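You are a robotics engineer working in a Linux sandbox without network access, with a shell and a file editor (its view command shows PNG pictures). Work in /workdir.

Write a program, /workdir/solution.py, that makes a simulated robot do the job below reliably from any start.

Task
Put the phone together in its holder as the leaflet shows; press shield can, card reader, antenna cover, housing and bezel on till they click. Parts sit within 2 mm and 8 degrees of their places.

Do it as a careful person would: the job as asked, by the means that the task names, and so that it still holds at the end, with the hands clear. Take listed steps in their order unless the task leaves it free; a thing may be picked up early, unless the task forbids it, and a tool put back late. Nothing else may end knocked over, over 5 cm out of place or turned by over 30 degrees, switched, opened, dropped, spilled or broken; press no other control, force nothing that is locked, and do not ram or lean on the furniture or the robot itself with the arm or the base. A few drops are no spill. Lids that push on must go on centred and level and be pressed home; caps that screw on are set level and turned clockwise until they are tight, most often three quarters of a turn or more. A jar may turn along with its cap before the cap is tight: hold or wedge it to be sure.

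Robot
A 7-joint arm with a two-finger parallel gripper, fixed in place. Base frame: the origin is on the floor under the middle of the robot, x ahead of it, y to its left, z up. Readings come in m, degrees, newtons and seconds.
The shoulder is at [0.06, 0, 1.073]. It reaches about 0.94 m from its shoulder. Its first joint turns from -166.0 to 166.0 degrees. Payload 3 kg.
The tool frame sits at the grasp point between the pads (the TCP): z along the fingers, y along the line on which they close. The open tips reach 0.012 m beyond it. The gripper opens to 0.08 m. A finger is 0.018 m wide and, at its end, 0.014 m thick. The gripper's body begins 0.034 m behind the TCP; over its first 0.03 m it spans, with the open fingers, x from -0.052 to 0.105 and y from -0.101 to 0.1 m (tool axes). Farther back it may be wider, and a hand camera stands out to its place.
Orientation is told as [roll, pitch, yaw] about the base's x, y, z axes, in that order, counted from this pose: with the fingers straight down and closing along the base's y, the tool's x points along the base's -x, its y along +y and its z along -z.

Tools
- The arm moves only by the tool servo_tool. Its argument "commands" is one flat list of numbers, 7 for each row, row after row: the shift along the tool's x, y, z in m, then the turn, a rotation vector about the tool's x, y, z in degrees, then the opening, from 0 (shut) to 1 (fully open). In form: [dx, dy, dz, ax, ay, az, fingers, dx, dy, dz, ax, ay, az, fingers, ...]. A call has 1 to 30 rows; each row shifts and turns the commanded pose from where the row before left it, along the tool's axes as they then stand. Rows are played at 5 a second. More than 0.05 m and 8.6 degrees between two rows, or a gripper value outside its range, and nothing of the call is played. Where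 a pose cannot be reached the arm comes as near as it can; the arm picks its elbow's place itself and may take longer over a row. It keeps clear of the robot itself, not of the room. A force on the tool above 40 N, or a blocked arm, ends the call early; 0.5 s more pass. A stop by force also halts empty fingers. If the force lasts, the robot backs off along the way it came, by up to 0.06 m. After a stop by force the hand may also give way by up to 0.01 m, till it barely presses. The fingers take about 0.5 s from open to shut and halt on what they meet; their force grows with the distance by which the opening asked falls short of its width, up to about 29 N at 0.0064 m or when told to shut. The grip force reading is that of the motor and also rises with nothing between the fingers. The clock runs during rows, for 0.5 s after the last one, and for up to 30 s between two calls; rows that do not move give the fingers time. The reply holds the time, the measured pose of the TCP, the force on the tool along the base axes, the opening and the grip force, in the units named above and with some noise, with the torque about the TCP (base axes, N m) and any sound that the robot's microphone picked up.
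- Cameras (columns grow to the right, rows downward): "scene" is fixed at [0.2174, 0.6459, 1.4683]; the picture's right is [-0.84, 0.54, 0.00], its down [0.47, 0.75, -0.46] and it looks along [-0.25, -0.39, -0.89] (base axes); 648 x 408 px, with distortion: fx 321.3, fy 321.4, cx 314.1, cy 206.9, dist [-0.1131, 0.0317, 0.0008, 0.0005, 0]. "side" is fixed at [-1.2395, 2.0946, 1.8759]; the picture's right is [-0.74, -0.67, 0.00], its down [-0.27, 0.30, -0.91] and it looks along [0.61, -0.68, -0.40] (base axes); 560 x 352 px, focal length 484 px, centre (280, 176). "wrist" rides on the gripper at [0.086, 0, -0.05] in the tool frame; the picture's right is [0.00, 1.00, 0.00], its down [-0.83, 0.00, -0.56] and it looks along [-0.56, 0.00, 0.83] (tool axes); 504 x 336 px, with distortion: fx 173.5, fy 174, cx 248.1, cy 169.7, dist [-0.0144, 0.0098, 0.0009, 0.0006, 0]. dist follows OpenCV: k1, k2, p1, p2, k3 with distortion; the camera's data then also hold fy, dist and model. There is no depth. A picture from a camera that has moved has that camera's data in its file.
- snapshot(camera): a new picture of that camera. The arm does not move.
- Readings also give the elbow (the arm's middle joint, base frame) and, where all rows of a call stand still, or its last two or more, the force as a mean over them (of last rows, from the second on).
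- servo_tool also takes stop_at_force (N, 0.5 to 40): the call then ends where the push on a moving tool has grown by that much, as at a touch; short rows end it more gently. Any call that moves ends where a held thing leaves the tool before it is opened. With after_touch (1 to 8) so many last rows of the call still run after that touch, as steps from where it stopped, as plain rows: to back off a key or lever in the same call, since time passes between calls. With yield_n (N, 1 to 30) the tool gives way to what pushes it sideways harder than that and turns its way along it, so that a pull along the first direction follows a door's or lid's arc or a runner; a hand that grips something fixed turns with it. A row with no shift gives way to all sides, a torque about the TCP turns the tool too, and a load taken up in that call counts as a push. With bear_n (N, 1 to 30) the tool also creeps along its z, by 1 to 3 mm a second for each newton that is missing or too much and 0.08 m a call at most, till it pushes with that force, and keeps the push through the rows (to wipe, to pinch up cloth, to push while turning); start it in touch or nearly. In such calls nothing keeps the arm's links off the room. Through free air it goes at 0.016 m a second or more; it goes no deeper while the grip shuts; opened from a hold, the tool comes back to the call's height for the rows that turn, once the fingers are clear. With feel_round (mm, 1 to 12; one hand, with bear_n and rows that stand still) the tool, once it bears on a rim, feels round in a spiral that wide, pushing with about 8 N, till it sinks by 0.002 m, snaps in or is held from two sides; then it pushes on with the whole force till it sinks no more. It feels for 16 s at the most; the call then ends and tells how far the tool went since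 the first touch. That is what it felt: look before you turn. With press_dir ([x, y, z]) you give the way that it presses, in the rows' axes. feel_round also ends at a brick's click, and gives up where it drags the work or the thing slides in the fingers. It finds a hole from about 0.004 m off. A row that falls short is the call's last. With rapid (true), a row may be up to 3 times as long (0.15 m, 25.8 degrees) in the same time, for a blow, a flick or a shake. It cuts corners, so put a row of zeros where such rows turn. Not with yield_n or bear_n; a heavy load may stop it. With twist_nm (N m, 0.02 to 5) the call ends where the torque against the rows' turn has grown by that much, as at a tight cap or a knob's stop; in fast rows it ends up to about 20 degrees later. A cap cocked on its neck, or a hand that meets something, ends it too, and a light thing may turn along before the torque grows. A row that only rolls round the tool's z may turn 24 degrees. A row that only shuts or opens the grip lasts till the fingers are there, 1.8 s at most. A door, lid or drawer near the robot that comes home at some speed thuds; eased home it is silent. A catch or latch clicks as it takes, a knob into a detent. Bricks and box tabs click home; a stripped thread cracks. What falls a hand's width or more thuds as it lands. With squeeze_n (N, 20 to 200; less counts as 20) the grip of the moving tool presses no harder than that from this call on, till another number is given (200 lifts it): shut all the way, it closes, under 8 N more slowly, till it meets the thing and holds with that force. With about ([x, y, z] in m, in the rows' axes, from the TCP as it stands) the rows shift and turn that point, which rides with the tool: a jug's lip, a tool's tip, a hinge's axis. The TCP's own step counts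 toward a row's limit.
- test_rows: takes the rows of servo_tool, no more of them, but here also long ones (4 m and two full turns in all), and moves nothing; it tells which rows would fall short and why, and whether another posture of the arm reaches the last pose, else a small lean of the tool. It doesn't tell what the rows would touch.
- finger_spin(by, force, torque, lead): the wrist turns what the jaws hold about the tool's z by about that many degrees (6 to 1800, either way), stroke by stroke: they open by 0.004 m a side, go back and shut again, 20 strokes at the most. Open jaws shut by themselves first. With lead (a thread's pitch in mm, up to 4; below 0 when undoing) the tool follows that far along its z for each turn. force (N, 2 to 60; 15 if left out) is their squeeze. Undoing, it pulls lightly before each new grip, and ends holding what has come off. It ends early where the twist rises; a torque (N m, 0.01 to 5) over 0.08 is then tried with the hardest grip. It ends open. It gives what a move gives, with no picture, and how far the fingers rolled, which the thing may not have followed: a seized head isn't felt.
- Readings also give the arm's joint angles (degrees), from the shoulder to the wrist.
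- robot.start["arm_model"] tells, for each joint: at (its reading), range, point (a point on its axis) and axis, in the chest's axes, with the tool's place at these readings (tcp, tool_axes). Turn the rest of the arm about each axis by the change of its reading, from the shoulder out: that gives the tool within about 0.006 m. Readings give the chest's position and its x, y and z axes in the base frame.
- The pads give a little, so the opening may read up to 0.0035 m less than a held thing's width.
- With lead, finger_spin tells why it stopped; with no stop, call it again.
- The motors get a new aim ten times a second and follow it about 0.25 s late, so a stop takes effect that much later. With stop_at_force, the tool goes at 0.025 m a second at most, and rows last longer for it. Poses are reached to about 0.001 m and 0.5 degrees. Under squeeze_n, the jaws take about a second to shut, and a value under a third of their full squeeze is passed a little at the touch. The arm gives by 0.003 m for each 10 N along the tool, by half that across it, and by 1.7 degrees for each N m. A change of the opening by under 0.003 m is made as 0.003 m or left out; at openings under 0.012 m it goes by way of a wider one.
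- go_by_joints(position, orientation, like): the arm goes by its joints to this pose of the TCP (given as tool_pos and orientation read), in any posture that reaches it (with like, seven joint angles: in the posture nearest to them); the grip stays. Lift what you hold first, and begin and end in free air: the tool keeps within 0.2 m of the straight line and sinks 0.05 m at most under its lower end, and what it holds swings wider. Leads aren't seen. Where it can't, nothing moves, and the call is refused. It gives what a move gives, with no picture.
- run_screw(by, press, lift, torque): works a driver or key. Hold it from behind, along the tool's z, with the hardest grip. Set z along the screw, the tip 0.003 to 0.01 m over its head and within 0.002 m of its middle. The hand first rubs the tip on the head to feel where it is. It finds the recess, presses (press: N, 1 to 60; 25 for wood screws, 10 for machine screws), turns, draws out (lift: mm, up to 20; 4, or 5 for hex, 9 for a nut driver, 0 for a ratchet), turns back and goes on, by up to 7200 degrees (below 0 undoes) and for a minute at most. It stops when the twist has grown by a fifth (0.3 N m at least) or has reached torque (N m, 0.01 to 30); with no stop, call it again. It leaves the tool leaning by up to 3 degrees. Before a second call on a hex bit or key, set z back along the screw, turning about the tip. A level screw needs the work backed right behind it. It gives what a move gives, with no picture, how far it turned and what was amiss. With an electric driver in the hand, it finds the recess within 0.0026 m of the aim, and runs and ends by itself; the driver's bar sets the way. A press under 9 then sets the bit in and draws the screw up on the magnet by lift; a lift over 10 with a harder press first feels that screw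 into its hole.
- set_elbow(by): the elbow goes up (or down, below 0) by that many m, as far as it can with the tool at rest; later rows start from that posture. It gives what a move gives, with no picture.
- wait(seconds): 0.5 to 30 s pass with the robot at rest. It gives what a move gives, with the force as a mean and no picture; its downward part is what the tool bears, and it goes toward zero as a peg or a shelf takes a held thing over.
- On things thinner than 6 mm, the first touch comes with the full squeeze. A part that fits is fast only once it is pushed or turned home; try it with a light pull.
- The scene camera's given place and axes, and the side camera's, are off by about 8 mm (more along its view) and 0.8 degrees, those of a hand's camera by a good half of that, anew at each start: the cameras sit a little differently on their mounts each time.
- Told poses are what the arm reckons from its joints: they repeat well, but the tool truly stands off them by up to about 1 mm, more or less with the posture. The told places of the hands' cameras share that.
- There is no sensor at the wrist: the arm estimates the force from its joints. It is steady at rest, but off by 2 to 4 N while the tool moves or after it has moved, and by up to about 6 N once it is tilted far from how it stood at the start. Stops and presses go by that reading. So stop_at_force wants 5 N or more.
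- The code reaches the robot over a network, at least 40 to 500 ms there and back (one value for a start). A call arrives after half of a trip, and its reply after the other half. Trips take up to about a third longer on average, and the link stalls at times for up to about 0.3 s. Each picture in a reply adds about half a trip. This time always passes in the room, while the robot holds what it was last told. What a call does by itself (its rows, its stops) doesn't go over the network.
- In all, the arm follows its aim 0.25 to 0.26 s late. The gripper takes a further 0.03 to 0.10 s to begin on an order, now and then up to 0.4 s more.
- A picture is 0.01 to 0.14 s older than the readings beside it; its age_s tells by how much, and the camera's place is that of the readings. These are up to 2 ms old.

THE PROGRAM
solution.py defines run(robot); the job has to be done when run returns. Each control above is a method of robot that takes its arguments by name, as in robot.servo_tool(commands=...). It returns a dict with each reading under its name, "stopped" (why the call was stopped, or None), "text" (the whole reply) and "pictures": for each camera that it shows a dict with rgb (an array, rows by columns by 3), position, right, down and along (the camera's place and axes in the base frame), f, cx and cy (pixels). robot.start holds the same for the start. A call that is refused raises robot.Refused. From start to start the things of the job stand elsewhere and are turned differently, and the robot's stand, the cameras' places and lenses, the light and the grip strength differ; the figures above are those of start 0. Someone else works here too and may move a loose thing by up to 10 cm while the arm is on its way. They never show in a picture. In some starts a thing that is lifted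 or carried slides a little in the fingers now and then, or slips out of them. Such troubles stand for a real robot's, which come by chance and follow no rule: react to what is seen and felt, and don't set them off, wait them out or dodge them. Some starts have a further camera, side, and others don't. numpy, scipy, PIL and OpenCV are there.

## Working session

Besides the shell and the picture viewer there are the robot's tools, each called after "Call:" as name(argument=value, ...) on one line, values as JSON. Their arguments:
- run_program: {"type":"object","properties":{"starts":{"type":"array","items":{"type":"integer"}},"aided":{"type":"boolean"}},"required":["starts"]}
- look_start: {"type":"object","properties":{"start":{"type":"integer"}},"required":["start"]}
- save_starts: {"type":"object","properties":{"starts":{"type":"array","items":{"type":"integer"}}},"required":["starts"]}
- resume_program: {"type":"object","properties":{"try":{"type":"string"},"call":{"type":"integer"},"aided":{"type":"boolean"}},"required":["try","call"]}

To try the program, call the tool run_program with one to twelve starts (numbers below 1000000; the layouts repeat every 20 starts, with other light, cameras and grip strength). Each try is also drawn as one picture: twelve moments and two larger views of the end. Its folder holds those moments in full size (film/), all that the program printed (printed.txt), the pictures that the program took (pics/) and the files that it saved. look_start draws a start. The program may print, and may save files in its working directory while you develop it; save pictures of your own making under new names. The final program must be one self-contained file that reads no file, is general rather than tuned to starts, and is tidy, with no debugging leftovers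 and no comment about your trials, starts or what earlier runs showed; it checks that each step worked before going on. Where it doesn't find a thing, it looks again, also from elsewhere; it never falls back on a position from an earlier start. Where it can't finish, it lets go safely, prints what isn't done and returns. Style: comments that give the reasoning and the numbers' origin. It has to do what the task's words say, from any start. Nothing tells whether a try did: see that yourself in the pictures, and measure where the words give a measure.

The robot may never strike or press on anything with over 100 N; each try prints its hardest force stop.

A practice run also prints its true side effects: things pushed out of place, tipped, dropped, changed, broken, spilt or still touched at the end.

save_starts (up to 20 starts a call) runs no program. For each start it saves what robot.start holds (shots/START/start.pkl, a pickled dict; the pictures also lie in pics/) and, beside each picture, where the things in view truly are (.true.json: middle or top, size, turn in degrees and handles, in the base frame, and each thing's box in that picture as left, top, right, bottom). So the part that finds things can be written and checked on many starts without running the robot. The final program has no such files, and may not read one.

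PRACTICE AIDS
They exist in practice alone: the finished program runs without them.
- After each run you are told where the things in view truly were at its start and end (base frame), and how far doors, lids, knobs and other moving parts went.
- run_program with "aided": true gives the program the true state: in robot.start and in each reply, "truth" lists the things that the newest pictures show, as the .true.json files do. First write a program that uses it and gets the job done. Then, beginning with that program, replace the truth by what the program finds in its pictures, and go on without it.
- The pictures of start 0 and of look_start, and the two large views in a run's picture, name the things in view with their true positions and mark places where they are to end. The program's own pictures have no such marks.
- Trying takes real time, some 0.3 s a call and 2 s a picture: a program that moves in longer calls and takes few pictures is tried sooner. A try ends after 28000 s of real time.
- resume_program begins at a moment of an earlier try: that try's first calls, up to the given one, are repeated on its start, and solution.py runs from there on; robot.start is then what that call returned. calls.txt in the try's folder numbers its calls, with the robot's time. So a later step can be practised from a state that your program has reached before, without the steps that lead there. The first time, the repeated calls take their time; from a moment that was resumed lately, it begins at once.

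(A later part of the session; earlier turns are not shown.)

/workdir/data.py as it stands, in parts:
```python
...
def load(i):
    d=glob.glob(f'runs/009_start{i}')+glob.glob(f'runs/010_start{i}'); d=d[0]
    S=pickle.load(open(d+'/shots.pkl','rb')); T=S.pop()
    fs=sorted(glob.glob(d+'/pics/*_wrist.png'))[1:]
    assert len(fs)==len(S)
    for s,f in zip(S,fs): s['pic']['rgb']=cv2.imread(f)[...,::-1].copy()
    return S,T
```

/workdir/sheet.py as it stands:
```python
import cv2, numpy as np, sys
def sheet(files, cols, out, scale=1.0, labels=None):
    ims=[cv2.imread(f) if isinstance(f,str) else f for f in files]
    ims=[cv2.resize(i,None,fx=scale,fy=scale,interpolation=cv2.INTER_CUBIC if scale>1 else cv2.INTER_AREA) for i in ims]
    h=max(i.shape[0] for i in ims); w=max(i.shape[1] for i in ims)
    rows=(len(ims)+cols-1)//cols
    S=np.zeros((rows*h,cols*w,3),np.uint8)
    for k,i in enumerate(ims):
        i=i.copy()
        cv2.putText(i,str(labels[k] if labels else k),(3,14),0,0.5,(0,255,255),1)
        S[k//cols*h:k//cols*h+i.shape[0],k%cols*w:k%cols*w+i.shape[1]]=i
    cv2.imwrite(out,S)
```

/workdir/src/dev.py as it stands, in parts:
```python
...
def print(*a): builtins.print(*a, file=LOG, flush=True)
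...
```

```bash
cd /workdir; cat src/e_job.py; cat src/dev.py
```

```text
# ---------------------------------------------------------------- the job
CRUISE = 65  # the TCP above the mat: a held part then passes 5 mm over the finished phone
SPRING = 1.3  # a part that clicks rests this much higher till it is pressed
SEATED = 0.8  # touches repeat to 0.5 mm; on a pocket's chamfer a part stands 1.3 mm high or more
# The chamfers catch a part from 1.2 mm off, so the search for a pocket takes steps of that size.
SEARCH = sorted(lattice(*[np.arange(-1, 2)] * 2) * 1.2, key=np.linalg.norm)[:5]


class Job:
    def __init__(self, robot):
        self.robot, self.arm = robot, Arm(robot)
        self.mount = np.zeros(6)
        self.bench = None
        self.held = None  # the grip, while there is a part in it
        self.lead = 0  # how far the held part's underside lies under the fingertips
        self.failed = set()  # grips that met something on the way down

    # ------------------------------------------------------------ getting about
    def travel(self, tcp, heading, lean=0):
        """Up, over everything and round to this heading; the hand turns only where it has room."""
        arm, bench = self.arm, self.bench
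        tcp = np.r_[tcp[:2], max(tcp[2], bench.mat[2] + CRUISE)]
        self.lift()
        start, end = bench.open_spot(arm.tcp), bench.open_spot(tcp)
        if np.linalg.norm(start - arm.tcp) > 2:
            arm.move(start)
        # A leaning hand that turned would swing the whole wrist about, so it turns upright.
        if abs(arm.lean) > 2:
            arm.move(start, arm.heading)
        arm.move(end, heading)
        if lean:
            arm.move(end, heading, lean)
        if np.linalg.norm(tcp - end) > 0:
            arm.move(tcp)

    def lift(self):
        by = self.bench.mat[2] + CRUISE - self.arm.tcp[2]
        if by > 3:
            self.arm.rise(by, 10)

    def vantage(self, point, heading, height=CRUISE, back=86):
        """The TCP and heading nearest to those with the point this far behind the TCP."""
        heading = self.arm.turnable(point, heading)
        wish = np.r_[point[:2], self.bench.mat[2] + height] + spin(heading)[:, 0] * back
        tcp = self.bench.open_spot(wish)
        return tcp, self.arm.turnable(tcp, heading), np.linalg.norm(tcp - wish)

    def look(self, point, heading, height=CRUISE, back=86):
        """A picture of the point; with back at 86 the camera is straight above it."""
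        self.travel(*self.vantage(point, heading, height, back)[:2])
        return self.arm.view(self.mount)

    def probe(self, point, heading):
        """Shut fingers feel for a surface expected at this point; by how much it is higher."""
        self.arm.opening = 0
        self.travel(point, heading)
        self.arm.move(point + UP * (TIPS + 10))
        return self.arm.touch(point[2] + TIPS)

    # ------------------------------------------------------------ getting to know the bench
    def find_bench(self):
        """The mat from afar, then the holder and the leaflet from above."""
        arm = self.arm
        views = [View(self.robot.start["pictures"][name]) for name in ("scene", "wrist")]
        mat, fit = find_mat(views)
        dbg('mat', mat, fit)
        # A mat in full view scores about 1; otherwise the hand camera sweeps round the robot.
        for bearing in arm.bearing(arm.tcp) + np.array([0, -45, -90, 45, 90]):
            if fit > 0.6:
                break
            arm.move(np.r_[arm.shoulder[:2] + 450 * spin(bearing)[:2, 0], arm.tcp[2]], bearing)
            views.append(arm.view(self.mount))
            mat, fit = find_mat(views)
        if fit <= 0.6:
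            raise Trouble("the mat is nowhere to be seen")
        mat[3] = arm.bearing(mat) - 90 + wrap(mat[3] - arm.bearing(mat) + 90, 180)
        bench = self.bench = Bench(arm, mat)
        # Across at the present height first: the leaflet stands 265 tall.
        tcp, heading, _ = self.vantage(placed((0, -120, 0), mat), mat[3] + 90, 230)
        arm.move(np.r_[tcp[:2], max(tcp[2], arm.tcp[2])], heading)
        views = [self.look(placed((x, y, 0), mat), mat[3] + 90, 230) for x, y in ((0, -120), (0, -40))]
        edges = outline(HOLDER, 20)
        fits = [climb(lambda poses: edge_score(views[0], edges, poses), mat + (0, 0, 0, turn), (30, 30, 25, 6), (3, 3, 5, 1))
                for turn in (0, 180)]
        dbg('holder', fits)
        bench.set_frame(max(fits, key=lambda fit: fit[1])[0])
        bench.leaflet = find_leaflet(views, bench.mat)[0]
        return views

    def calibrate_camera(self, overviews):
        """The gold dots from four sides give the camera's mount, a touch gives their height."""
        bench = self.bench
        ahead, middle = bench.mat[3] + 90, placed(GOLD_DOTS.mean(0), bench.frame)
        views = [self.look(middle, ahead + turn, back=back) for turn in (-90, 0, 90, 180) for back in (0, 64)]
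        self.mount, frame, good = calibrate(views, self.mount, bench.frame)
        if good < 12:
            raise Trouble("the frame's gold dots do not show")
        bench.set_frame(frame)
        # The empty battery pocket is bare deck; the pictures' guess of its height is good to 10 mm.
        self.arm.opening = 0
        self.travel(middle, ahead + 90)
        self.arm.touch(middle[2] + TIPS, beyond=20)
        self.arm.rise(5)
        self.arm.touch(self.arm.tcp[2] - 5)
        frame[2] = self.arm.tcp[2] - TIPS - DECK
        self.mount, frame, good = calibrate(views, self.mount, frame)
        bench.set_frame(frame)
        bench.leaflet, fit = find_leaflet([view.remount(self.mount) for view in overviews], bench.mat)
        dbg('cal', self, good, fit)

    def survey(self):
        """Finds the loose parts on the mat."""
        bench = self.bench
        xs = (-180, -70, 70, 180)
        stations = [(x, -130, 0) for x in xs] + [(x, -30, 0) for x in xs[::-1]] + [(x, 130, 180) for x in xs]
        views = [self.look(placed((x, y, 0), bench.mat), bench.mat[3] + 90 + turn, 90) for x, y, turn in stations]
        parts = [part for part in PARTS if part not in bench.fitted]
        bench.loose = Survey(views, bench.frame, bench.mat[:3], np.divide(MAT, 2) + 60).find(parts, {})
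        dbg('survey', self)

    def inspect(self, part):
        """A close look at where the part was last seen, and at its neighbours; whether it is there."""
        bench, pose = self.bench, self.bench.loose.pop(part)
        plan = bench.best_grip(part, pose, self.failed)
        # Seen from the heading of the grip, what is left of the camera's errors cancels.
        first = plan[0].tool(plan[1])[1] if plan else self.arm.heading
        # The picture ends 20 mm behind the spot under the camera.
        back = 86 - max(0, part.radius - 12)
        turn = min(range(-180, 180, 30), key=lambda turn: self.vantage(pose, first + turn, back=back)[2] + abs(turn) / 6)
        survey = Survey([self.look(pose, first + turn, back=back)], bench.frame, pose[:3], [part.radius + 20] * 2)
        for other, was in bench.loose.items():
            if np.linalg.norm(was[:2] - pose[:2]) < part.radius + other.radius + 30:
                now, likeness = survey.judge(other, was, 2.5)
                bench.loose[other] = now if likeness > 1 else was
        bench.loose.update(survey.find([part], bench.loose))
        return part in bench.loose

    def locate(self, part):
        if part in self.bench.loose and self.inspect(part):
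            return
        self.survey()
        if not (part in self.bench.loose and self.inspect(part)):
            raise Trouble("it is nowhere to be seen")

    # ------------------------------------------------------------ handling a part
    def pick(self, grip, pose):
        arm, part = self.arm, grip.part
        tcp, heading = grip.tool(pose)
        arm.opening = grip.opening
        self.travel(tcp, heading, grip.lean)
        arm.move(tcp + UP * (PLATE_TOP + 6), heading, grip.lean)
        arm.move(tcp + UP * (PLATE_TOP + 2), step=2)
        high = arm.touch(tcp[2])
        dbg('pick', self, grip, pose, high, tcp)
        if high > 2:
            self.failed.add(grip)
            raise Trouble("a finger met something beside it")
        floor = arm.tcp[2]
        # Only a part bound for its seat has to stick out under the fingertips.
        lead = 0.5 if self.bench.seat_rank(grip) is None else part.tip
        # The joints lag by about 0.5 mm; a second step the same way makes up for the first one's lag.
        for above in (5, 2, 0):
            arm.move(np.r_[tcp[:2], floor + lead + above], step=4)
        arm.grip(0)
        self.held, self.lead = grip, arm.tcp[2] - floor
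        del self.bench.loose[part]
        width = arm.width
        dbg('grip', self, width, self.lead, arm.tcp - tcp)
        self.lift()
        if arm.width < 3:
            raise Trouble("the fingers are empty")
        return width

    def release(self):
        """Takes the touch's load off first, or the fingers would sink and wedge as they open."""
        self.arm.rise(1.5)
        self.arm.grip(min(80, self.arm.width + 4.5))
        self.held = None
        self.lift()

    def put_aside(self):
        grip = self.held
        pose = self.bench.free_pose(grip)
        tcp, heading = grip.tool(pose)
        self.travel(tcp, heading, grip.lean)
        self.arm.move(tcp + UP * (self.lead + 16))
        high = self.arm.touch(tcp[2] + self.lead)
        dbg('aside', self, high)
        self.release()
        self.bench.loose[grip.part] = pose

    def insert(self, width):
        """Lowers the held part into its place, feeling round for it if need be; whether it went in."""
        arm, grip, part = self.arm, self.held, self.held.part
        tcp, heading = grip.tool(self.bench.seat(part))
        tcp[2] += self.lead + SPRING * part.clicks
        self.travel(tcp, heading)
        dbg('hover', self, part)
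        # The pads give by up to 1 mm; any other width means that the part is askew or has slid.
        if abs(arm.width - width) > 0.6 or not -1.8 < arm.width - grip.span < 0.5:
            return False
        arm.move(tcp + UP * 12, heading)
        # A thin part is still on its way down when the fingertips land on the ribs.
        seated = SEATED if part.clicks else max(SEATED, RIBS + 0.5 - self.lead)
        for offset in SEARCH:
            arm.move(np.r_[tcp[:2] + spin(heading)[:2, :2] @ offset, max(arm.tcp[2] - 4, tcp[2] + 6)], step=2.5)
            high = arm.touch(tcp[2])
            dbg('put', self, offset, high, tcp)
            if seated < high < 2:
                # On the chamfer: a firmer push makes the arm give sideways.
                arm.rise(3)
                high = arm.touch(tcp[2], beyond=4, force=10)
                dbg('put', self, offset, high, tcp)
            if high < seated or high > 4:
                return high < seated
            arm.rise(7)
        return False

    def check_seat(self, part, heading):
        """How far a picture shows the part to be off its place, in mm and degrees."""
        seat = self.bench.seat(part)
        view = self.look(seat, heading, back=86 - max(0, part.radius - 12))
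        pose, likeness = Survey([view], self.bench.frame, seat[:3], (1, 1)).judge(part, seat + (0, 0, SPRING * part.clicks, 0), 3)
        dbg('seat', self, part, local(pose[:3], seat), pose[3] - seat[3], likeness)
        return pose, likeness

    def fit(self, part):
        arm, bench = self.arm, self.bench
        self.locate(part)
        plan = bench.best_grip(part, bench.loose[part], self.failed)
        if plan is None:
            raise Trouble("the fingers have no room beside it")
        snaps = arm.snaps
        width = self.pick(*plan)
        if bench.seat_rank(plan[0]) is None or not self.insert(width):
            self.put_aside()
            return False
        heading = arm.heading
        self.release()
        self.check_seat(part, heading)
        # The fingers keep off the guides at the frame's sides, which are taller than some parts.
        top = placed((np.clip(part.seat[0], -14.5, 14.5), part.seat[1], DECK + part.seat[2] + part.height), bench.frame)
        high = self.probe(top, heading)
        dbg('top', self, high)
        if part.clicks and arm.snaps == snaps:
            arm.press()
            high = arm.touch(top[2] + TIPS)
            dbg('pressed', self, high, arm.snaps - snaps)
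        return True

    def let_go(self):
        """After trouble: up and, with something still in the fingers, down with it on the mat."""
        if self.held and self.arm.width > 3:
            self.put_aside()
        self.held = None
        self.lift()

    def run(self):
        self.calibrate_camera(self.find_bench())
        for part in PARTS:
            for _ in range(5):
                try:
                    if self.fit(part):
                        break
                except Trouble as trouble:
                    print(f"{part.name}: {trouble}")
                    dbg('trouble', self, part)
                    self.let_go()
            else:
                print('FAILED', part.name)
                self.bench.loose.pop(part, None)
            self.bench.fitted.append(part)
            self.failed.clear()
        self.lift()


def run(robot):
    Job(robot).run()


# ================= development only =================
import pickle, time, traceback
np.set_printoptions(suppress=True, linewidth=200, precision=1)
import builtins
LOG = open('log.txt', 'w')
def print(*a): builtins.print(*a, file=LOG, flush=True)
TRUTH, SHOTS, STATE = {}, [], {'clock': 0, 'calls': 0}
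class Spy:
    def __init__(s, robot):
        s.r = robot; s.start = robot.start; s.Refused = robot.Refused; s.note(robot.start)
    def note(s, r):
        for t in r.get('truth') or []: TRUTH[t['name']] = t
        STATE['clock'] = r.get('clock', STATE['clock']); STATE['calls'] += 1
        if 'heard' in r['text'] and 'snap' not in r['text']: print('   HEARD', [l for l in r['text'].split('\n') if 'heard' in l])
        if 'out of reach' in r['text'] or (r.get('stopped') and 'as was asked' not in r['stopped']): print('   STOP', [l for l in r['text'].split('\n') if 'reach' in l or 'stopped' in l], r['joint angles'], r['orientation'])
        return r
    def servo_tool(s, **k): return s.note(s.r.servo_tool(**k))
    def snapshot(s, **k): return s.note(s.r.snapshot(**k))
_view = Arm.view
def view(self, mount):
    v = _view(self, mount)
    SHOTS.append(dict(pic={k: x for k, x in v.picture.items() if k != 'rgb'}, tcp=v.tcp, axes=v.tool_axes, mount=mount, truth=dict(TRUTH), width=self.width, call=STATE['calls'] - 1))
    return v
Arm.view = view
def tp(name):
    t = TRUTH.get(name)
    return None if t is None else np.r_[np.array(t['centre'][:2]) * 1000, t['foot_top_z'][0] * 1000, t['yaw']]
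def terr(name, pose, period=360):
    t = tp(name)
    if t is None: return ''
    return '%s %.0f t%d' % (local(t[:3], pose), wrap(t[3] - pose[3], period), TRUTH[name]['tilt'])
def dbg(kind, *a):
    if kind == 'found':
        STATE.setdefault('like', {})[a[0].name] = a[2]; return
    J = a[0]; out = None
    if kind == 'cal':
        l = TRUTH.get('phone leaflet'); e = ''
        if l:
            lt = np.r_[(np.array(l['centre']) * 1000 - spin(l['yaw'])[:, 1] * 96.5)[:2], 740, l['yaw']]; e = (local(J.bench.leaflet[:3], lt)[:2], round(J.bench.leaflet[3] - lt[3], 1))
        out = (a[1], J.mount, J.bench.frame, terr('phone frame', J.bench.frame), 'leaf', round(a[2], 2), e); STATE['job'] = J
    elif kind == 'survey':
        out = ['missing', [p.name for p in PARTS if p not in J.bench.loose and p not in J.bench.fitted], 'low', [(p.name, round(float(STATE['like'][p.name]), 2)) for p in J.bench.loose if STATE['like'][p.name] < 1]]
        out += [(p.name, terr(p.name, q, p.period)) for p, q in J.bench.loose.items() if tp(p.name) is not None and np.hypot(*(tp(p.name) - q)[:2]) > 3]
    elif kind == 'pick':
        g = a[1]; out = (g.part.name.upper(), 'like %.2f' % STATE['like'][g.part.name], 't%g s%g l%g g%g' % (g.turn, g.shift, g.lean, g.gap), J.bench.seat_rank(g), terr(g.part.name, a[2], g.part.period), 'floor %.1f' % a[3], (J.arm.tcp - a[4])[:2])
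    elif kind == 'grip': out = ('w %.1f lead %.1f' % a[1:3], a[3][:2])
    elif kind == 'hover': out = ('w %.1f' % J.arm.width,)
    elif kind == 'put': out = (a[1], 'high %.1f' % a[2], ((J.arm.tcp - a[3]) @ spin(J.bench.frame[3]))[:2])
    elif kind == 'seat': out = (a[2][:2], '%.1f like %.2f' % a[3:5], terr(a[1].name, J.bench.seat(a[1]), a[1].period))
    elif kind in ('aside', 'top', 'pressed'): out = np.round(a[1:], 1)
    elif kind == 'trouble': out = ('w %.1f' % J.arm.width, local(J.arm.tcp, J.bench.mat))
    else: out = a
    print('%4d %3d p%d %s' % (STATE['clock'], STATE['calls'] - 1, len(SHOTS), kind), *out)
_run = run
def run(robot):
    t0 = time.time()
    try: _run(Spy(robot))
    except Exception: print(traceback.format_exc()[-900:])
    J = STATE.get('job')
    pickle.dump((SHOTS, J and J.bench.frame, J and J.bench.leaflet), open('shots.pkl', 'wb'))
    builtins.print('END', round(time.time() - t0), 's real', STATE['clock'], 's sim', STATE['calls'], 'calls')
```

View /workdir/start0/pics/000_scene.png

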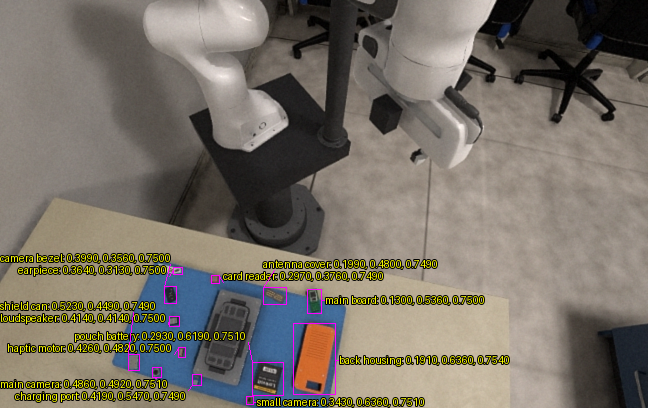

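```bash
cd /workdir; cat summ.py; cat zoom.py; cat mkexp.py; cat x1.py; cat t3.py; ls runs; ls runs/020_start3 | head; cat runs/020_start14/log.txt | cut -c1-170 | head -120
```

```text
import sys,glob,re
for d in sorted(glob.glob('runs/*')):
    if int(d[5:8])<int(sys.argv[1]) or (len(sys.argv)>2 and int(d[5:8])>int(sys.argv[2])): continue
    print('==',d); cur=''; w=0
    for l in open(d+'/log.txt'):
        l=l.rstrip(); t=l.split(); k=t[3] if len(t)>3 and t[0].isdigit() else None; show=k is None
        num=lambda key:float(re.search(key+r' *(-?[\d.]+)',l).group(1))
        if k=='pick': cur=l[l.index('pick')+5:l.index('like')].lower(); show=abs(num('floor'))>0.8 or num('like')<0.9 or not re.search(r' l0 ',l) and 0
        if k=='grip': w=num(' w')
        if k=='hover': show=abs(num(' w')-w)>0.25
        if k=='put': show=num('high')>(1.7 if 'board' in cur else .8) or num('high')<-1.3 or '[0. 0.] high' not in l
        if k=='seat': v=[float(x) for x in re.findall(r'-?\d+\.?\d*',l[l.index('seat'):])]; show=max(abs(v[0]),abs(v[1]))>1.2 or abs(v[2])>3 or v[3]<0.9 or not l.endswith('t0') and 't' in l[-4:]
        if k=='top': v=float(t[4].strip('[]') or t[5].strip('[]')); show=v>(2 if any(x in cur for x in('antenna','shield','card','housing','bezel')) else .6)
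        if k=='pressed': v=re.findall(r'-?\d+\.?\d*',l[l.index('pressed'):]); show=float(v[0])>.7 or float(v[1])!=1
        if k=='aside': show=abs(float(t[4]))>1.3
        if k in('trouble',): show=True
        if k=='survey': show='missing [] low []'!=l[l.index('missing'):].strip()
        if k=='cal': l=l[l.index('leaf'):]; show=True
        if show: print('  ',cur[:9] if k not in('pick','cal','survey') else '',re.sub(r'\s+',' ',l.replace('np.float64','').replace('array',''))[:200])
"""zoom.py RUN half idx[:x,y,z] ... : rectified crops in the frame's axes"""
import sys,pickle,glob
exec(open('src/a_head.py').read()+open('src/b_vision.py').read())
from sheet import sheet
def loadrun(run):
    d=glob.glob(f'runs/{run}*')[0]; S,fr,leaf=pickle.load(open(d+'/shots.pkl','rb'))
    fs=sorted(glob.glob(d+'/pics/*_wrist.png')); fs=fs[len(fs)-len(S):]
    V=[HandView(dict(s['pic'],rgb=cv2.imread(f)[...,::-1].copy()),s['tcp'],s['axes'],s['mount']) for s,f in zip(S,fs)]
    return S,V,fr,leaf
if __name__=='__main__':
    S,V,fr,leaf=loadrun(sys.argv[1]); half=float(sys.argv[2]); ims=[];lab=[]; c=[0,0,30]
    for a in sys.argv[3:]:
        i,_,p=a.partition(':'); v=V[int(i)-1]; lab.append(i)
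        if p=='raw': ims.append(np.uint8(np.clip(v.rgb*1.2,0,255))[...,::-1]); continue
        if p: c=[float(x) for x in p.split(',')]
        g=np.linspace(-half,half,330); pts=lattice(g+c[0],g+c[1],[c[2]]).reshape(len(g),len(g),3)
        ims.append(np.clip(v.sample(v.rgb,placed(pts,fr))*1.3,0,255).astype(np.uint8).transpose(1,0,2)[::-1,:,::-1])
    sheet(ims,min(4,len(ims)),'v/a.png',1,lab)
"""mkexp.py RUN body.py : builds solution.py that restores the calibration of RUN and runs body(J)"""
import sys,pickle,glob,subprocess
d=glob.glob(f'runs/{sys.argv[1]}*')[0]; S,fr,leaf=pickle.load(open(d+'/shots.pkl','rb'))[:3]
st=pickle.load(open('shots/%d/start.pkl'%(int(d.split('start')[1])%20),'rb'))
open('/tmp/exp.py','w').write(open(sys.argv[2]).read()+f'''
P={{p.name.split()[-1] if p.name.split()[-1]!='camera' else p.name.split()[0]:p for p in PARTS}}
def tr(J,*names):
    out=[]
    for n in names:
        p=P[n]; out.append(n+' '+terr(p.name,J.bench.seat(p),p.period))
    return ' | '.join(out)
def _run(robot):
    robot.start=dict(robot.start,arm_model={{'point':{st['arm_model']['point']}}})
    J=Job(robot); STATE['job']=J; J.mount=np.array({S[-1]['mount'].tolist()}); J.bench=Bench(J.arm,np.array({fr.tolist()})); J.bench.leaflet=np.array({leaf.tolist()})
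    J.arm.opening=0 if robot.start['finger_force']>10 else J.arm.width
    body(J)
''')
subprocess.run(['./build.sh','/tmp/exp.py'])
def body(J):
    a=J.arm; p=P['can']; g=Grip(p,90,0,0,4); J.bench.fitted=list(PARTS[:8])
    tcp,h=g.tool(J.bench.seat(p)); tcp[2]+=1.3+SPRING
    def s(tag): a.view(J.mount); print(tag,(a.tcp-tcp)@spin(J.bench.frame[3]),round(a.width,1),a.push,a.snaps,tr(J,'can','board'))
    s('down')
    a.grip(a.width+6); s('open')
    a.rise(3,1); s('up3')
    a.rise(10); s('up13')
    J.lift(); s('up')
import time,pickle,sys
exec(open('src/a_head.py').read()+open('src/b_vision.py').read()+open('src/b_survey.py').read())
from data import load
np.set_printoptions(suppress=True,linewidth=200,precision=2)
CAL=pickle.load(open('cal20b.pkl','rb')); L={}
def dbg(k,p,q,l): L[p.name]=l
for n in eval(sys.argv[1]):
    S,T=load(n); m,fr=CAL[n]; t0=time.time(); L.clear()
    V=[HandView(s['pic'],s['p']*1000,s['R'],m) for s in S if s['tag']=='survey']
    F=Survey(V,fr,fr[:3],(290,180)).find(PARTS,{}); t1=time.time(); lo=min(L.items(),key=lambda kv:kv[1]); bad=[]; L.clear(); err=[]
    for p in PARTS:
        t=T[p.name]; true=np.array([t['centre'][0]*1000,t['centre'][1]*1000,fr[2],t['yaw']])
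        ok=lambda F:p in F and np.hypot(*(F[p]-true)[:2])<2 and abs(wrap(F[p][3]-true[3],p.period))<5
        if not ok(F): bad.append(p.name+(' wrong' if p in F else ' miss'))
        s=[s for s in S if s['tag']=='close '+p.name][0]; v=HandView(s['pic'],s['p']*1000,s['R'],m)
        G=Survey([v],fr,true[:3],[p.radius+20]*2).find([p],{o:q for o,q in F.items() if o!=p})
        if not ok(G): bad.append('close '+p.name+(' wrong' if p in G else ' miss'))
    print(n,round(t1-t0),round(time.time()-t1),lo[0],round(lo[1],2),[(k,round(float(v),2)) for k,v in L.items() if v<1.1],bad,flush=True)
002_start1
003_start2
004_start2
005_start2
006_start5
007_start5
008_start5
009_start0
009_start1
009_start10
009_start2
009_start3
009_start4
009_start6
009_start7
009_start8
009_start9
010_start11
010_start12
010_start13
010_start14
010_start15
010_start16
010_start17
010_start18
010_start19
010_start5
011_start11
012_start10
013_start12
014_start15
015_start15
016_start8
017_start6
018_start6
019_start6
020_start10
020_start14
020_start3
020_start9
calls.txt
film
film.png
log.txt
pics
printed.txt
shots.pkl
solution.py
   0   0 p0 mat [316. 568. 735. 138.] 0.92483455
   8   5 p2 holder [(array([319. , 578.5, 737.5, -45. ]), np.float64(1.9760391060727605)), (array([319. , 578.5, 737.5, 135. ]), np.float64(1.8870016939335374))]
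  64  25 p10 cal 22 [ 4.4 -4.4 -7.9  1.1 -0.3  0.1] [321.9 576.7 747.6 -44.9] [ 0.6 -0.4 17.4] -0 t0 leaf 0.96 (array([-0.9,  2.3]), np.float64(1.6))
 100  50 p22 survey missing [] low [('shield can', 0.81)]
 151  58 p23 pick SMALL CAMERA like 1.75 t75 s0 l0 g4 None [-0.1 -1.3 -0.6] -0 t0 floor 0.5 [-0.3  0.2]
 157  62 p23 grip w 10.4 lead 0.9 [-0.5  0.2]
 169  67 p23 aside -0.8
 187  76 p24 pick SMALL CAMERA like 1.76 t0 s0 l0 g4 0 [-0.5 -0.3 -0.6] -0 t0 floor 0.4 [-0.3  0.5]
 193  80 p24 grip w 10.0 lead 2.8 [ 0.5 -0.4]
 198  82 p24 hover w 10.0
 205  85 p24 put [0. 0.] high 0.1 [-0.1 -0. ]
 211  90 p25 seat [0.4 0. ] -0.8 like 1.50 [ 0.5 -0.6 -0.6] -0 t0
 219  93 p25 top 0.5
 233 100 p26 pick MAIN CAMERA like 2.19 t0 s0 l0 g4 0 [-0.2  0.4 -0.6] -0 t0 floor 0.1 [0.1 0.5]
 239 104 p26 grip w 12.9 lead 2.4 [-0.1  0.2]
 244 106 p26 hover w 12.9
 251 109 p26 put [0. 0.] high 0.6 [-0.2  0.4]
 257 114 p27 seat [0.  0.1] 0.0 like 1.89 [-0.5  0.2 -0.6] -0 t0
 264 117 p27 top 0.5
 279 124 p28 pick EARPIECE like 2.53 t180 s0 l0 g4 0 [ 0.8 -0.  -0.6] -0 t0 floor 0.1 [ 0.4 -0.1]
 285 128 p28 grip w 9.2 lead 2.6 [-0.1  0.1]
 290 130 p28 hover w 9.2
 296 133 p28 put [0. 0.] high 2.0 [ 0.2 -0.2]
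 301 136 p28 put [-1.2  0. ] high 1.8 [ 0.8 -0.1]
 306 138 p28 put [-1.2  0. ] high 1.9 [1.  0.2]
 311 141 p28 put [ 0.  -1.2] high 3.8 [0.6 1. ]
 316 144 p28 put [0.  1.2] high 3.4 [-0.2 -0.6]
 321 147 p28 put [1.2 0. ] high 4.1 [-1.5  0.3]
 329 151 p28 aside 2.0
 346 160 p29 pick EARPIECE like 2.29 t0 s0 l0 g4 0 [-0.2 -0.  -0.6] -0 t0 floor -0.1 [ 0.5 -0.3]
 352 164 p29 grip w 9.2 lead 3.2 [-0.2 -0.3]
 360 166 p29 hover w 9.2
 366 169 p29 put [0. 0.] high 1.3 [0.7 0.5]
 372 171 p29 put [0. 0.] high 1.4 [0.5 0.4]
 376 174 p29 put [-1.2  0. ] high 3.7 [-1.6  0.4]
 382 177 p29 put [ 0.  -1.2] high 3.7 [ 0.  -1.7]
 387 180 p29 put [0.  1.2] high 3.1 [-0.1  1. ]
 393 183 p29 put [1.2 0. ] high 1.4 [0.7 0. ]
 398 185 p29 put [1.2 0. ] high 1.3 [0.5 0.2]
 408 190 p29 aside 1.2
 425 199 p30 pick EARPIECE like 2.92 t0 s0 l0 g4 0 [ 0.3 -0.1 -0.6] 0 t0 floor 0.5 [ 0.2 -0.4]
 430 203 p30 grip w 9.2 lead 2.6 [-0.7 -0.1]
 435 205 p30 hover w 9.2
 441 208 p30 put [0. 0.] high 1.4 [ 0.1 -0.3]
 445 210 p30 put [0. 0.] high 0.4 [ 0.7 -0.3]
 451 215 p31 seat [ 0.2 -0.5] -0.8 like 2.89 [ 0.7 -0.6 -0.6] -1 t0
 458 218 p31 top 0.4
 488 228 p32 pick CHARGING PORT like 1.76 t255 s3 l0 g4 None [ 0.3 -0.5 -0.6] 1 t0 floor 0.4 [-0.2  0.2]
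 494 232 p32 grip w 11.1 lead 0.1 [-0.   0.1]
 505 237 p32 aside 0.1
 523 246 p33 pick CHARGING PORT like 1.66 t180 s0 l0 g4 0 [ 0.2  0.2 -0.6] 1 t0 floor 0.5 [0.4 0.5]
 529 250 p33 grip w 17.0 lead 2.3 [0.2 0.6]
 538 252 p33 hover w 17.0
 544 255 p33 put [0. 0.] high -0.1 [-0.3  0.3]
 550 260 p34 seat [-0.1 -1. ] 0.0 like 1.36 [-0.6 -0.7 -0.6] -0 t0
 557 263 p34 top -0.5
 571 270 p35 pick LOUDSPEAKER like 1.72 t0 s0 l0 g4 0 [-0.8  0.6 -0.6] 2 t0 floor 0.2 [ 0.7 -0.4]
 577 274 p35 grip w 17.0 lead 2.4 [-0.2  0. ]
 583 276 p35 hover w 17.0
 590 279 p35 put [0. 0.] high 0.1 [-0.3 -0.5]
 596 284 p36 seat [ 2.5 -0.5] -0.6 like 1.27 [ 0.4 -1.4 -0.6] -0 t0
 603 287 p36 top 0.1
 617 294 p37 pick HAPTIC MOTOR like 1.60 t0 s3.5 l0 g4 0 [-0.9 -0.1 -0.6] -0 t0 floor 0.0 [-0.3 -0.2]
 622 298 p37 grip w 17.0 lead 2.1 [0.7 0.2]
 627 300 p37 hover w 17.0
 632 303 p37 put [0. 0.] high 1.9 [0.2 0.1]
 637 305 p37 put [0. 0.] high 0.5 [-0.1  0. ]
 643 310 p38 seat [-0.3  0.3] -0.3 like 1.76 [-0.2 -0.  -0.6] -1 t0
 649 313 p38 top 0.0
 667 320 p39 pick ANTENNA COVER like 1.19 t0 s-24 l0 g4 None [ 0.   1.1 -0.6] -0 t0 floor 0.1 [0.4 0.2]
 673 324 p39 grip w 17.0 lead 0.6 [0.4 0. ]
 683 328 p39 aside -0.2
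 701 337 p40 pick ANTENNA COVER like 1.21 t0 s0 l0 g4 0 [-0.7  0.8 -0.6] -0 t0 floor 0.1 [ 0.2 -0. ]
 706 341 p40 grip w 17.0 lead 0.9 [-0.1 -0.2]
 713 343 p40 hover w 17.0
 720 346 p40 put [0. 0.] high 0.3 [-0.2  0.1]
 726 351 p41 seat [-0.1  0. ] -0.4 like 1.63 [-0.2 -0.7  0.9] -0 t0
 733 354 p41 top 1.5
 741 359 p41 press 7.5 19.1
 745 361 p41 pressed 0.6 1.0
 761 368 p42 pick MAIN BOARD like 2.08 t90 s0 l0 g4 0 [-0.3  0.1 -0.6] -1 t0 floor 0.6 [0.3 0.7]
 766 372 p42 grip w 49.2 lead 0.9 [-0.8  0.2]
 770 374 p42 hover w 49.2
 776 377 p42 put [0. 0.] high 1.8 [0.1 0. ]
 782 382 p43 seat [ 0.4 -0.4] -2.0 like 1.70 [-0.  -0.1 -0.6] -1 t0
 789 385 p43 top -0.1
 802 392 p44 pick SHIELD CAN like 1.75 t90 s0 l0 g4 0 [ 0.4 -0.8 -0.6] -0 t0 floor 0.5 [0.4 0.3]
 808 396 p44 grip w 26.3 lead 1.1 [-0.2 -0.2]
 812 398 p44 hover w 26.3
 819 401 p44 put [0. 0.] high -0.1 [0.4 0.2]
 825 406 p45 seat [0.4 0.7] -0.3 like 1.22 [ 0.1 -0.1  0.6] -0 t0
 832 409 p45 top 1.7
 843 416 p45 press 10.5 19.2
 848 418 p45 pressed 0.6 1.0
 863 425 p46 pick CARD READER like 1.97 t0 s0 l0 g4 0 [-0.6 -0.  -0.6] -0 t0 floor 0.1 [ 0.2 -0. ]
 868 429 p46 grip w 16.3 lead 1.8 [ 0.2 -0. ]
 875 431 p46 hover w 16.3
 881 434 p46 put [0. 0.] high 0.4 [-0.3  0.2]
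 887 439 p47 seat [-0.1 -0.9] -0.3 like 1.89 [-0.4 -0.1  0.6] -0 t0
 894 442 p47 top 2.2
 898 444 p47 press 3.0 6.1
 902 446 p47 pressed 0.8 1.0
 919 453 p48 pick POUCH BATTERY like 2.08 t90 s0 l0 g4 0 [ 0.6 -0.  -0.6] -0 t0 floor 0.4 [0.1 0.3]
 924 457 p48 grip w 47.0 lead 2.7 [-0.3 -0.3]
 928 459 p48 hover w 47.0
 934 462 p48 put [0. 0.] high 0.0 [-0.1 -0.2]
 940 467 p49 seat [ 0.6 -0.1] 0.5 like 1.67 [ 0.6  0.1 -0.6] -0 t0
 949 470 p49 top 0.1
 964 477 p50 pick BACK HOUSING like 2.19 t90 s0 l0 g4 0 [ 0.7 -0.4 -0.6] -0 t0 floor 0.1 [-0.7  0.1]
 969 481 p50 grip w 59.6 lead 2.6 [-0.1 -0.7]
 974 483 p50 hover w 59.6
 980 486 p50 put [0. 0.] high 0.3 [0.2 0.3]
 986 491 p51 seat [0.1 0.6] 0.2 like 1.62 [-0.1  0.3  0.7] -0 t0
 994 494 p51 top 1.5
1005 501 p51 press 10.5 19.5
1010 503 p51 pressed 0.5 1.0
1025 510 p52 pick CAMERA BEZEL like 1.45 t0 s0 l0 g4 0 [-0.2  1.3 -0.6] 0 t0 floor 0.0 [-0.1 -0.5]
1031 514 p52 grip w 19.2 lead 1.1 [0.1 0. ]
1037 516 p52 hover w 19.2
1044 519 p52 put [0. 0.] high -0.1 [ 0.2 -0.1]
```

```bash
cd /workdir; grep -n -B4 -A8 'trouble' runs/020_start10/log.txt | cut -c1-200; grep -n -i 'left\|slip\|lost' runs/020_start10/calls.txt | cut -c1-300 | head; head -c 1500 runs/020_start10/calls.txt; cat runs/020_start10/printed.txt | cut -c1-400
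```

```text
4-  94  50 p22 survey missing [] low [('camera bezel', 0.92)]
5- 135  56 p23 pick SMALL CAMERA like 1.90 t0 s0 l0 g4 0 [-7.8 55.2  0.8] 9 t0 floor 0.0 [0.2 0.2]
6- 141  60 p23 grip w 0.0 lead 3.1 [0.6 0.1]
7-small camera: the fingers are empty
8: 143  61 p23 trouble w 0.0 [90.2 60.8 64.2]
9- 175  85 p35 survey missing [] low [('camera bezel', 0.92)]
10- 211  91 p36 pick SMALL CAMERA like 1.87 t0 s0 l0 g4 0 [ 0.3 -0.   0.8] 0 t0 floor 0.1 [0.2 0.7]
11- 216  95 p36 grip w 10.1 lead 2.4 [-0.1 -0.1]
12- 227  98 p36 hover w 10.1
13- 234 101 p36 put [0. 0.] high -0.4 [-0.1 -0.1]
14- 240 106 p37 seat [-0.1  0.3] -0.4 like 1.72 [-0.1  0.6  0.8] -0 t0
15- 247 109 p37 top -0.6
16- 272 118 p38 pick MAIN CAMERA like 1.99 t165 s0 l-20 g4 None [-1.1  0.7  0.8] 0 t0 floor -0.8 [ 0.3 -0.6]
--
59- 640 309 p52 seat [-0.1 -0.4] 0.1 like 1.31 [ 0.  -0.2  2.3] -0 t0
60- 646 312 p52 top 1.4
61-   STOP ['stopped in row 4: the force on the tool passed its limit at 40 N (the readings are from after the stop); the commanded pose is now the measured one'] [24.1, 23.2, 30.7, 142.2, -34.1, 20.6
62-antenna cover: stopped in row 4: the force on the tool passed its limit at 40 N (the readings are from after the stop); the commanded pose is now the measured one
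63: 654 317 p52 trouble w 0.6 [ -0.3 -48.   48.8]
64- 685 342 p64 survey missing ['antenna cover'] low []
65-antenna cover: it is nowhere to be seen
66: 685 342 p64 trouble w 0.3 [180.8  44.   89.8]
67- 743 366 p76 survey missing ['antenna cover'] low []
68-antenna cover: it is nowhere to be seen
69: 743 366 p76 trouble w 0.3 [180.4  43.   90. ]
70- 800 390 p88 survey missing ['antenna cover'] low [('camera bezel', 0.89)]
71-antenna cover: it is nowhere to be seen
72: 800 390 p88 trouble w 0.3 [180.4  44.5  89.4]
73- 856 414 p100 survey missing ['antenna cover'] low []
74-antenna cover: it is nowhere to be seen
75: 856 414 p100 trouble w 0.3 [180.4  44.   89.8]
76-FAILED antenna cover
77- 899 420 p101 pick MAIN BOARD like 2.14 t270 s0 l0 g4 0 [-0.1  0.9  0.8] -0 t0 floor 0.0 [ 0.5 -0.1]
78- 904 424 p101 grip w 49.1 lead 1.0 [ 0.3 -0.1]
79- 908 426 p101 hover w 49.1
80- 913 429 p101 put [0. 0.] high 1.8 [0.5 0.4]
81- 919 434 p102 seat [0.8 0.1] -0.9 like 1.97 [0.1 0.4 0.8] -1 t0
82- 926 437 p102 top -0.1
83- 942 444 p103 pick SHIELD CAN like 2.16 t90 s0 l0 g4 0 [0.7 0.4 0.8] -0 t0 floor 0.0 [-0.5 -0. ]
--
91-1000 476 p105 pick CARD READER like 2.25 t180 s-2.5 l0 g4 1 [-0.5  0.4  0.8] -0 t0 floor -0.5 [0.1 0.3]
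92-1005 480 p105 grip w 16.1 lead 0.9 [0.1 0.1]
93-   STOP ['stopped in row 6: the held thing left the tool; the commanded pose is now the measured one'] [19.2, 29.7, 29.4, 126.1, -28.9, 30.6, -33.7] [-0.2, 0.1, 104.4]
94-card reader: stopped in row 6: the held thing left the tool; the commanded pose is now the measured one
95:1010 483 p105 trouble w 0.0 [68.7 52.4 65.3]
96-1039 507 p117 survey missing [] low [('card reader', 0.77)]
97-1071 513 p118 pick CARD READER like 0.67 t180 s-2.5 l0 g4 1 [-0.7  0.4  0.8] 0 t180 floor -0.4 [-0.8  0.1]
98-1077 517 p118 grip w 16.1 lead 1.2 [0.4 0.7]
99-1081 519 p118 hover w 16.1
100-1088 522 p118 put [0. 0.] high -0.6 [-0.1 -0.5]
101-1093 527 p119 seat [ 0.6 -0.1] 0.0 like 0.64 [1.2 0.4 1. ] -0 t180
102-1101 530 p119 top 0.2
103-1115 539 p119 press 13.5 34.4
1 5.3 s servo_tool
2 6.4 s servo_tool
3 6.6 s snapshot
4 8.1 s servo_tool
5 8.4 s snapshot
6 30.7 s servo_tool
7 31.0 s snapshot
8 32.4 s servo_tool
9 32.7 s snapshot
10 36.3 s servo_tool
11 36.6 s snapshot
12 38.0 s servo_tool
13 38.3 s snapshot
14 41.9 s servo_tool
15 42.2 s snapshot
16 43.6 s servo_tool
17 43.9 s snapshot
18 47.4 s servo_tool
19 47.6 s snapshot
20 49.1 s servo_tool
21 49.3 s snapshot
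22 53.3 s servo_tool
23 57.6 s servo_tool
24 59.0 s servo_tool
25 62.3 s servo_tool
26 64.9 s servo_tool
27 68.5 s servo_tool
28 68.7 s snapshot
29 70.4 s servo_tool
30 70.6 s snapshot
31 72.5 s servo_tool
32 72.7 s snapshot
33 74.3 s servo_tool
34 74.6 s snapshot
35 76.2 s servo_tool
36 76.5 s snapshot
37 78.1 s servo_tool
38 78.4 s snapshot
39 80.2 s servo_tool
40 80.5 s snapshot
41 82.3 s servo_tool
42 82.5 s snapshot
43 88.6 s servo_tool
44 88.9 s snapshot
45 90.5 s servo_tool
46 90.8 s snapshot
47 92.7 s servo_tool
48 92.9 s snapshot
49 94.6 s servo_tool
50 94.8 s snapshot
51 126.6 s servo_tool
52 126.9 s snapshot
53 128.8 s servo_tool
54 129.9 s servo_tool
55 131.4 s servo_tool
56 135.8 s servo_tool
57 137.2 s servo_tool
58 138.4 s servo_tool
59 139.5 s servo_tool
60 141.4 s servo_tool
61 143.4 s servo_tool
62 148.9 s servo_tool
63 149.2 s snapshot
64 150.8 s servo_tool
65 151.1 s snapshot
66 152.9 s servo_tool
67 153.2 s snapshot
68 154.8 s servo_tool
69 155.0 s snapshot
70 156.7 s servo_tool
71 157.0 s snapshot
72 158.6 s servo_tool
73 158.8 s snapshot
74 160.7 s servoEND 734 s real 1286.0 s sim 635 calls
```

```bash
cd /workdir; python - <<'E'
import json,glob,numpy as np
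np.set_printoptions(suppress=True,precision=0,linewidth=200)
f=sorted(glob.glob('shots/0/pics/*scene*true.json'))[0]
T=json.load(open(f)); print(type(T)); 
T=T if isinstance(T,list) else T['things']
print(T[0]); print([t['name'] for t in T])
f=sorted(glob.glob('shots/0/pics/*side*true.json'))[0]
T=json.load(open(f)); T=T if isinstance(T,list) else T['things']
print([t['name'] for t in T])
E
cat data.py
```

```text
<class 'dict'>
{'name': 'main camera', 'centre': [0.486, 0.492, 0.751], 'size': [0.014, 0.014, 0.008], 'yaw': 83.0, 'tilt': 0, 'foot_top_z': [0.747, 0.755], 'box': [152, 367, 161, 377]}
['main camera', 'small camera', 'earpiece', 'loudspeaker', 'charging port', 'haptic motor', 'main board', 'pouch battery', 'shield can', 'card reader', 'antenna cover', 'back housing', 'camera bezel']
['main camera', 'small camera', 'earpiece', 'loudspeaker', 'charging port', 'haptic motor', 'main board', 'pouch battery', 'shield can', 'card reader', 'antenna cover', 'back housing', 'camera bezel']
import pickle,glob,cv2,numpy as np
def load(i):
    d=glob.glob(f'runs/009_start{i}')+glob.glob(f'runs/010_start{i}'); d=d[0]
    S=pickle.load(open(d+'/shots.pkl','rb')); T=S.pop()
    fs=sorted(glob.glob(d+'/pics/*_wrist.png'))[1:]
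    assert len(fs)==len(S)
    for s,f in zip(S,fs): s['pic']['rgb']=cv2.imread(f)[...,::-1].copy()
    return S,T
```

```bash
cd /workdir; grep -h -A9 'pick CAMERA BEZEL' runs/020_start9/log.txt runs/020_start3/log.txt runs/018*/log.txt| cut -c1-150; grep -h ' press ' runs/020*/log.txt runs/018*/log.txt | cut -c1-60 | paste - - - - -; python - <<'E'
import pickle
S,fr,leaf=pickle.load(open('/workdir/runs/020_start14/shots.pkl','rb'))
for k,t in S[-1]['truth'].items(): print(k,t['size'],[x for x in t if x not in('name','centre','size','yaw','tilt','foot_top_z','box')])
E
python zoom.py 020_start14 95 6:0,0,27 8:0,0,27 46:0,30,27 49:0,0,27
```

```text
1257 604 p112 pick CAMERA BEZEL like 2.17 t0 s0 l0 g4 0 [ 1.   0.  -0.1] 0 t0 floor 0.1 [ 0.1 -0.4]
1262 608 p112 grip w 18.9 lead 1.1 [ 0.1 -0.1]
1267 610 p112 hover w 18.9
1274 613 p112 put [0. 0.] high -0.1 [0.  0.1]
1279 618 p113 seat [-0.1  0.3] 0.0 like 2.00 [-0.4 -0.2  1.6] -0 t0
1288 621 p113 top 1.5
1304 632 p113 press 16.5 29.1
1310 634 p113 pressed 1.5 0.0
--
1310 613 p145 pick CAMERA BEZEL like 1.26 t0 s0 l0 g4 0 [ 0.2  0.4 -0.4] 1 t0 floor 0.2 [0.4 0.1]
1315 617 p145 grip w 19.0 lead 1.8 [-0.   0.1]
1323 619 p145 hover w 19.0
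1330 622 p145 put [0. 0.] high 0.4 [-0.2 -0. ]
1335 627 p146 seat [-0.1 -0. ] -0.5 like 1.71 [-0.6 -0.5  1.3] 0 t0
1342 630 p146 top 1.2
1356 639 p146 press 13.5 29.5
1362 641 p146 pressed 0.3 1.0
--
1738 784 p55 pick CAMERA BEZEL like 1.57 t0 s0 l0 g4 0 [0.1 0.7 0.1] -0 t0 floor 0.2 [ 0.4 -0.4]
1742 787 p55 grip w 19.1 lead 1.7 [-0.8  0.1]
1751 789 p55 hover w 19.1
1757 792 p55 put [0. 0.] high 0.7 [-0.4  0.1]
1762 796 p56 seat [-0.8 -0.3] -0.2 like 1.30 [-1.1  0.3  2.8] -0 t0
1770 799 p56 top 2.1
1794 812 p56 pressed 1.9 0.0
 978 466 p104 press 7.5 14.1	1115 539 p119 press 13.5 34.4	1219 597 p123 press 9.0 19.9	1279 631 p125 press 12.0 25.2	 741 359 p41 press 7.5 19.1
 843 416 p45 press 10.5 19.2	 898 444 p47 press 3.0 6.1	1005 501 p51 press 10.5 19.5	1070 535 p53 press 12.0 22.2	1136 521 p138 press 9.0 15.9
1188 548 p140 press 1.5 2.4	1290 604 p144 press 9.0 18.7	1356 639 p146 press 13.5 29.5	 833 381 p97 press 9.0 5.6	1012 475 p103 press 10.5 17.8
1098 520 p106 press 3.0 4.1	1239 595 p111 press 12.0 20.5	1304 632 p113 press 16.5 29.1		
main camera [0.014, 0.014, 0.008] []
small camera [0.011, 0.011, 0.008] []
earpiece [0.016, 0.01, 0.006] []
loudspeaker [0.02, 0.018, 0.006] []
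charging port [0.012, 0.018, 0.005] []
haptic motor [0.009, 0.018, 0.006] []
main board [0.05, 0.022, 0.006] []
pouch battery [0.048, 0.052, 0.008] []
shield can [0.027, 0.019, 0.004] []
card reader [0.016, 0.017, 0.004] []
antenna cover [0.048, 0.018, 0.004] []
back housing [0.06, 0.13, 0.014] []
camera bezel [0.035, 0.02, 0.006] []
phone frame [0.06, 0.13, 0.018] []
work tray [0.46, 0.24, 0.032] []
phone leaflet [0.42, 0.193, 0.265] []
```

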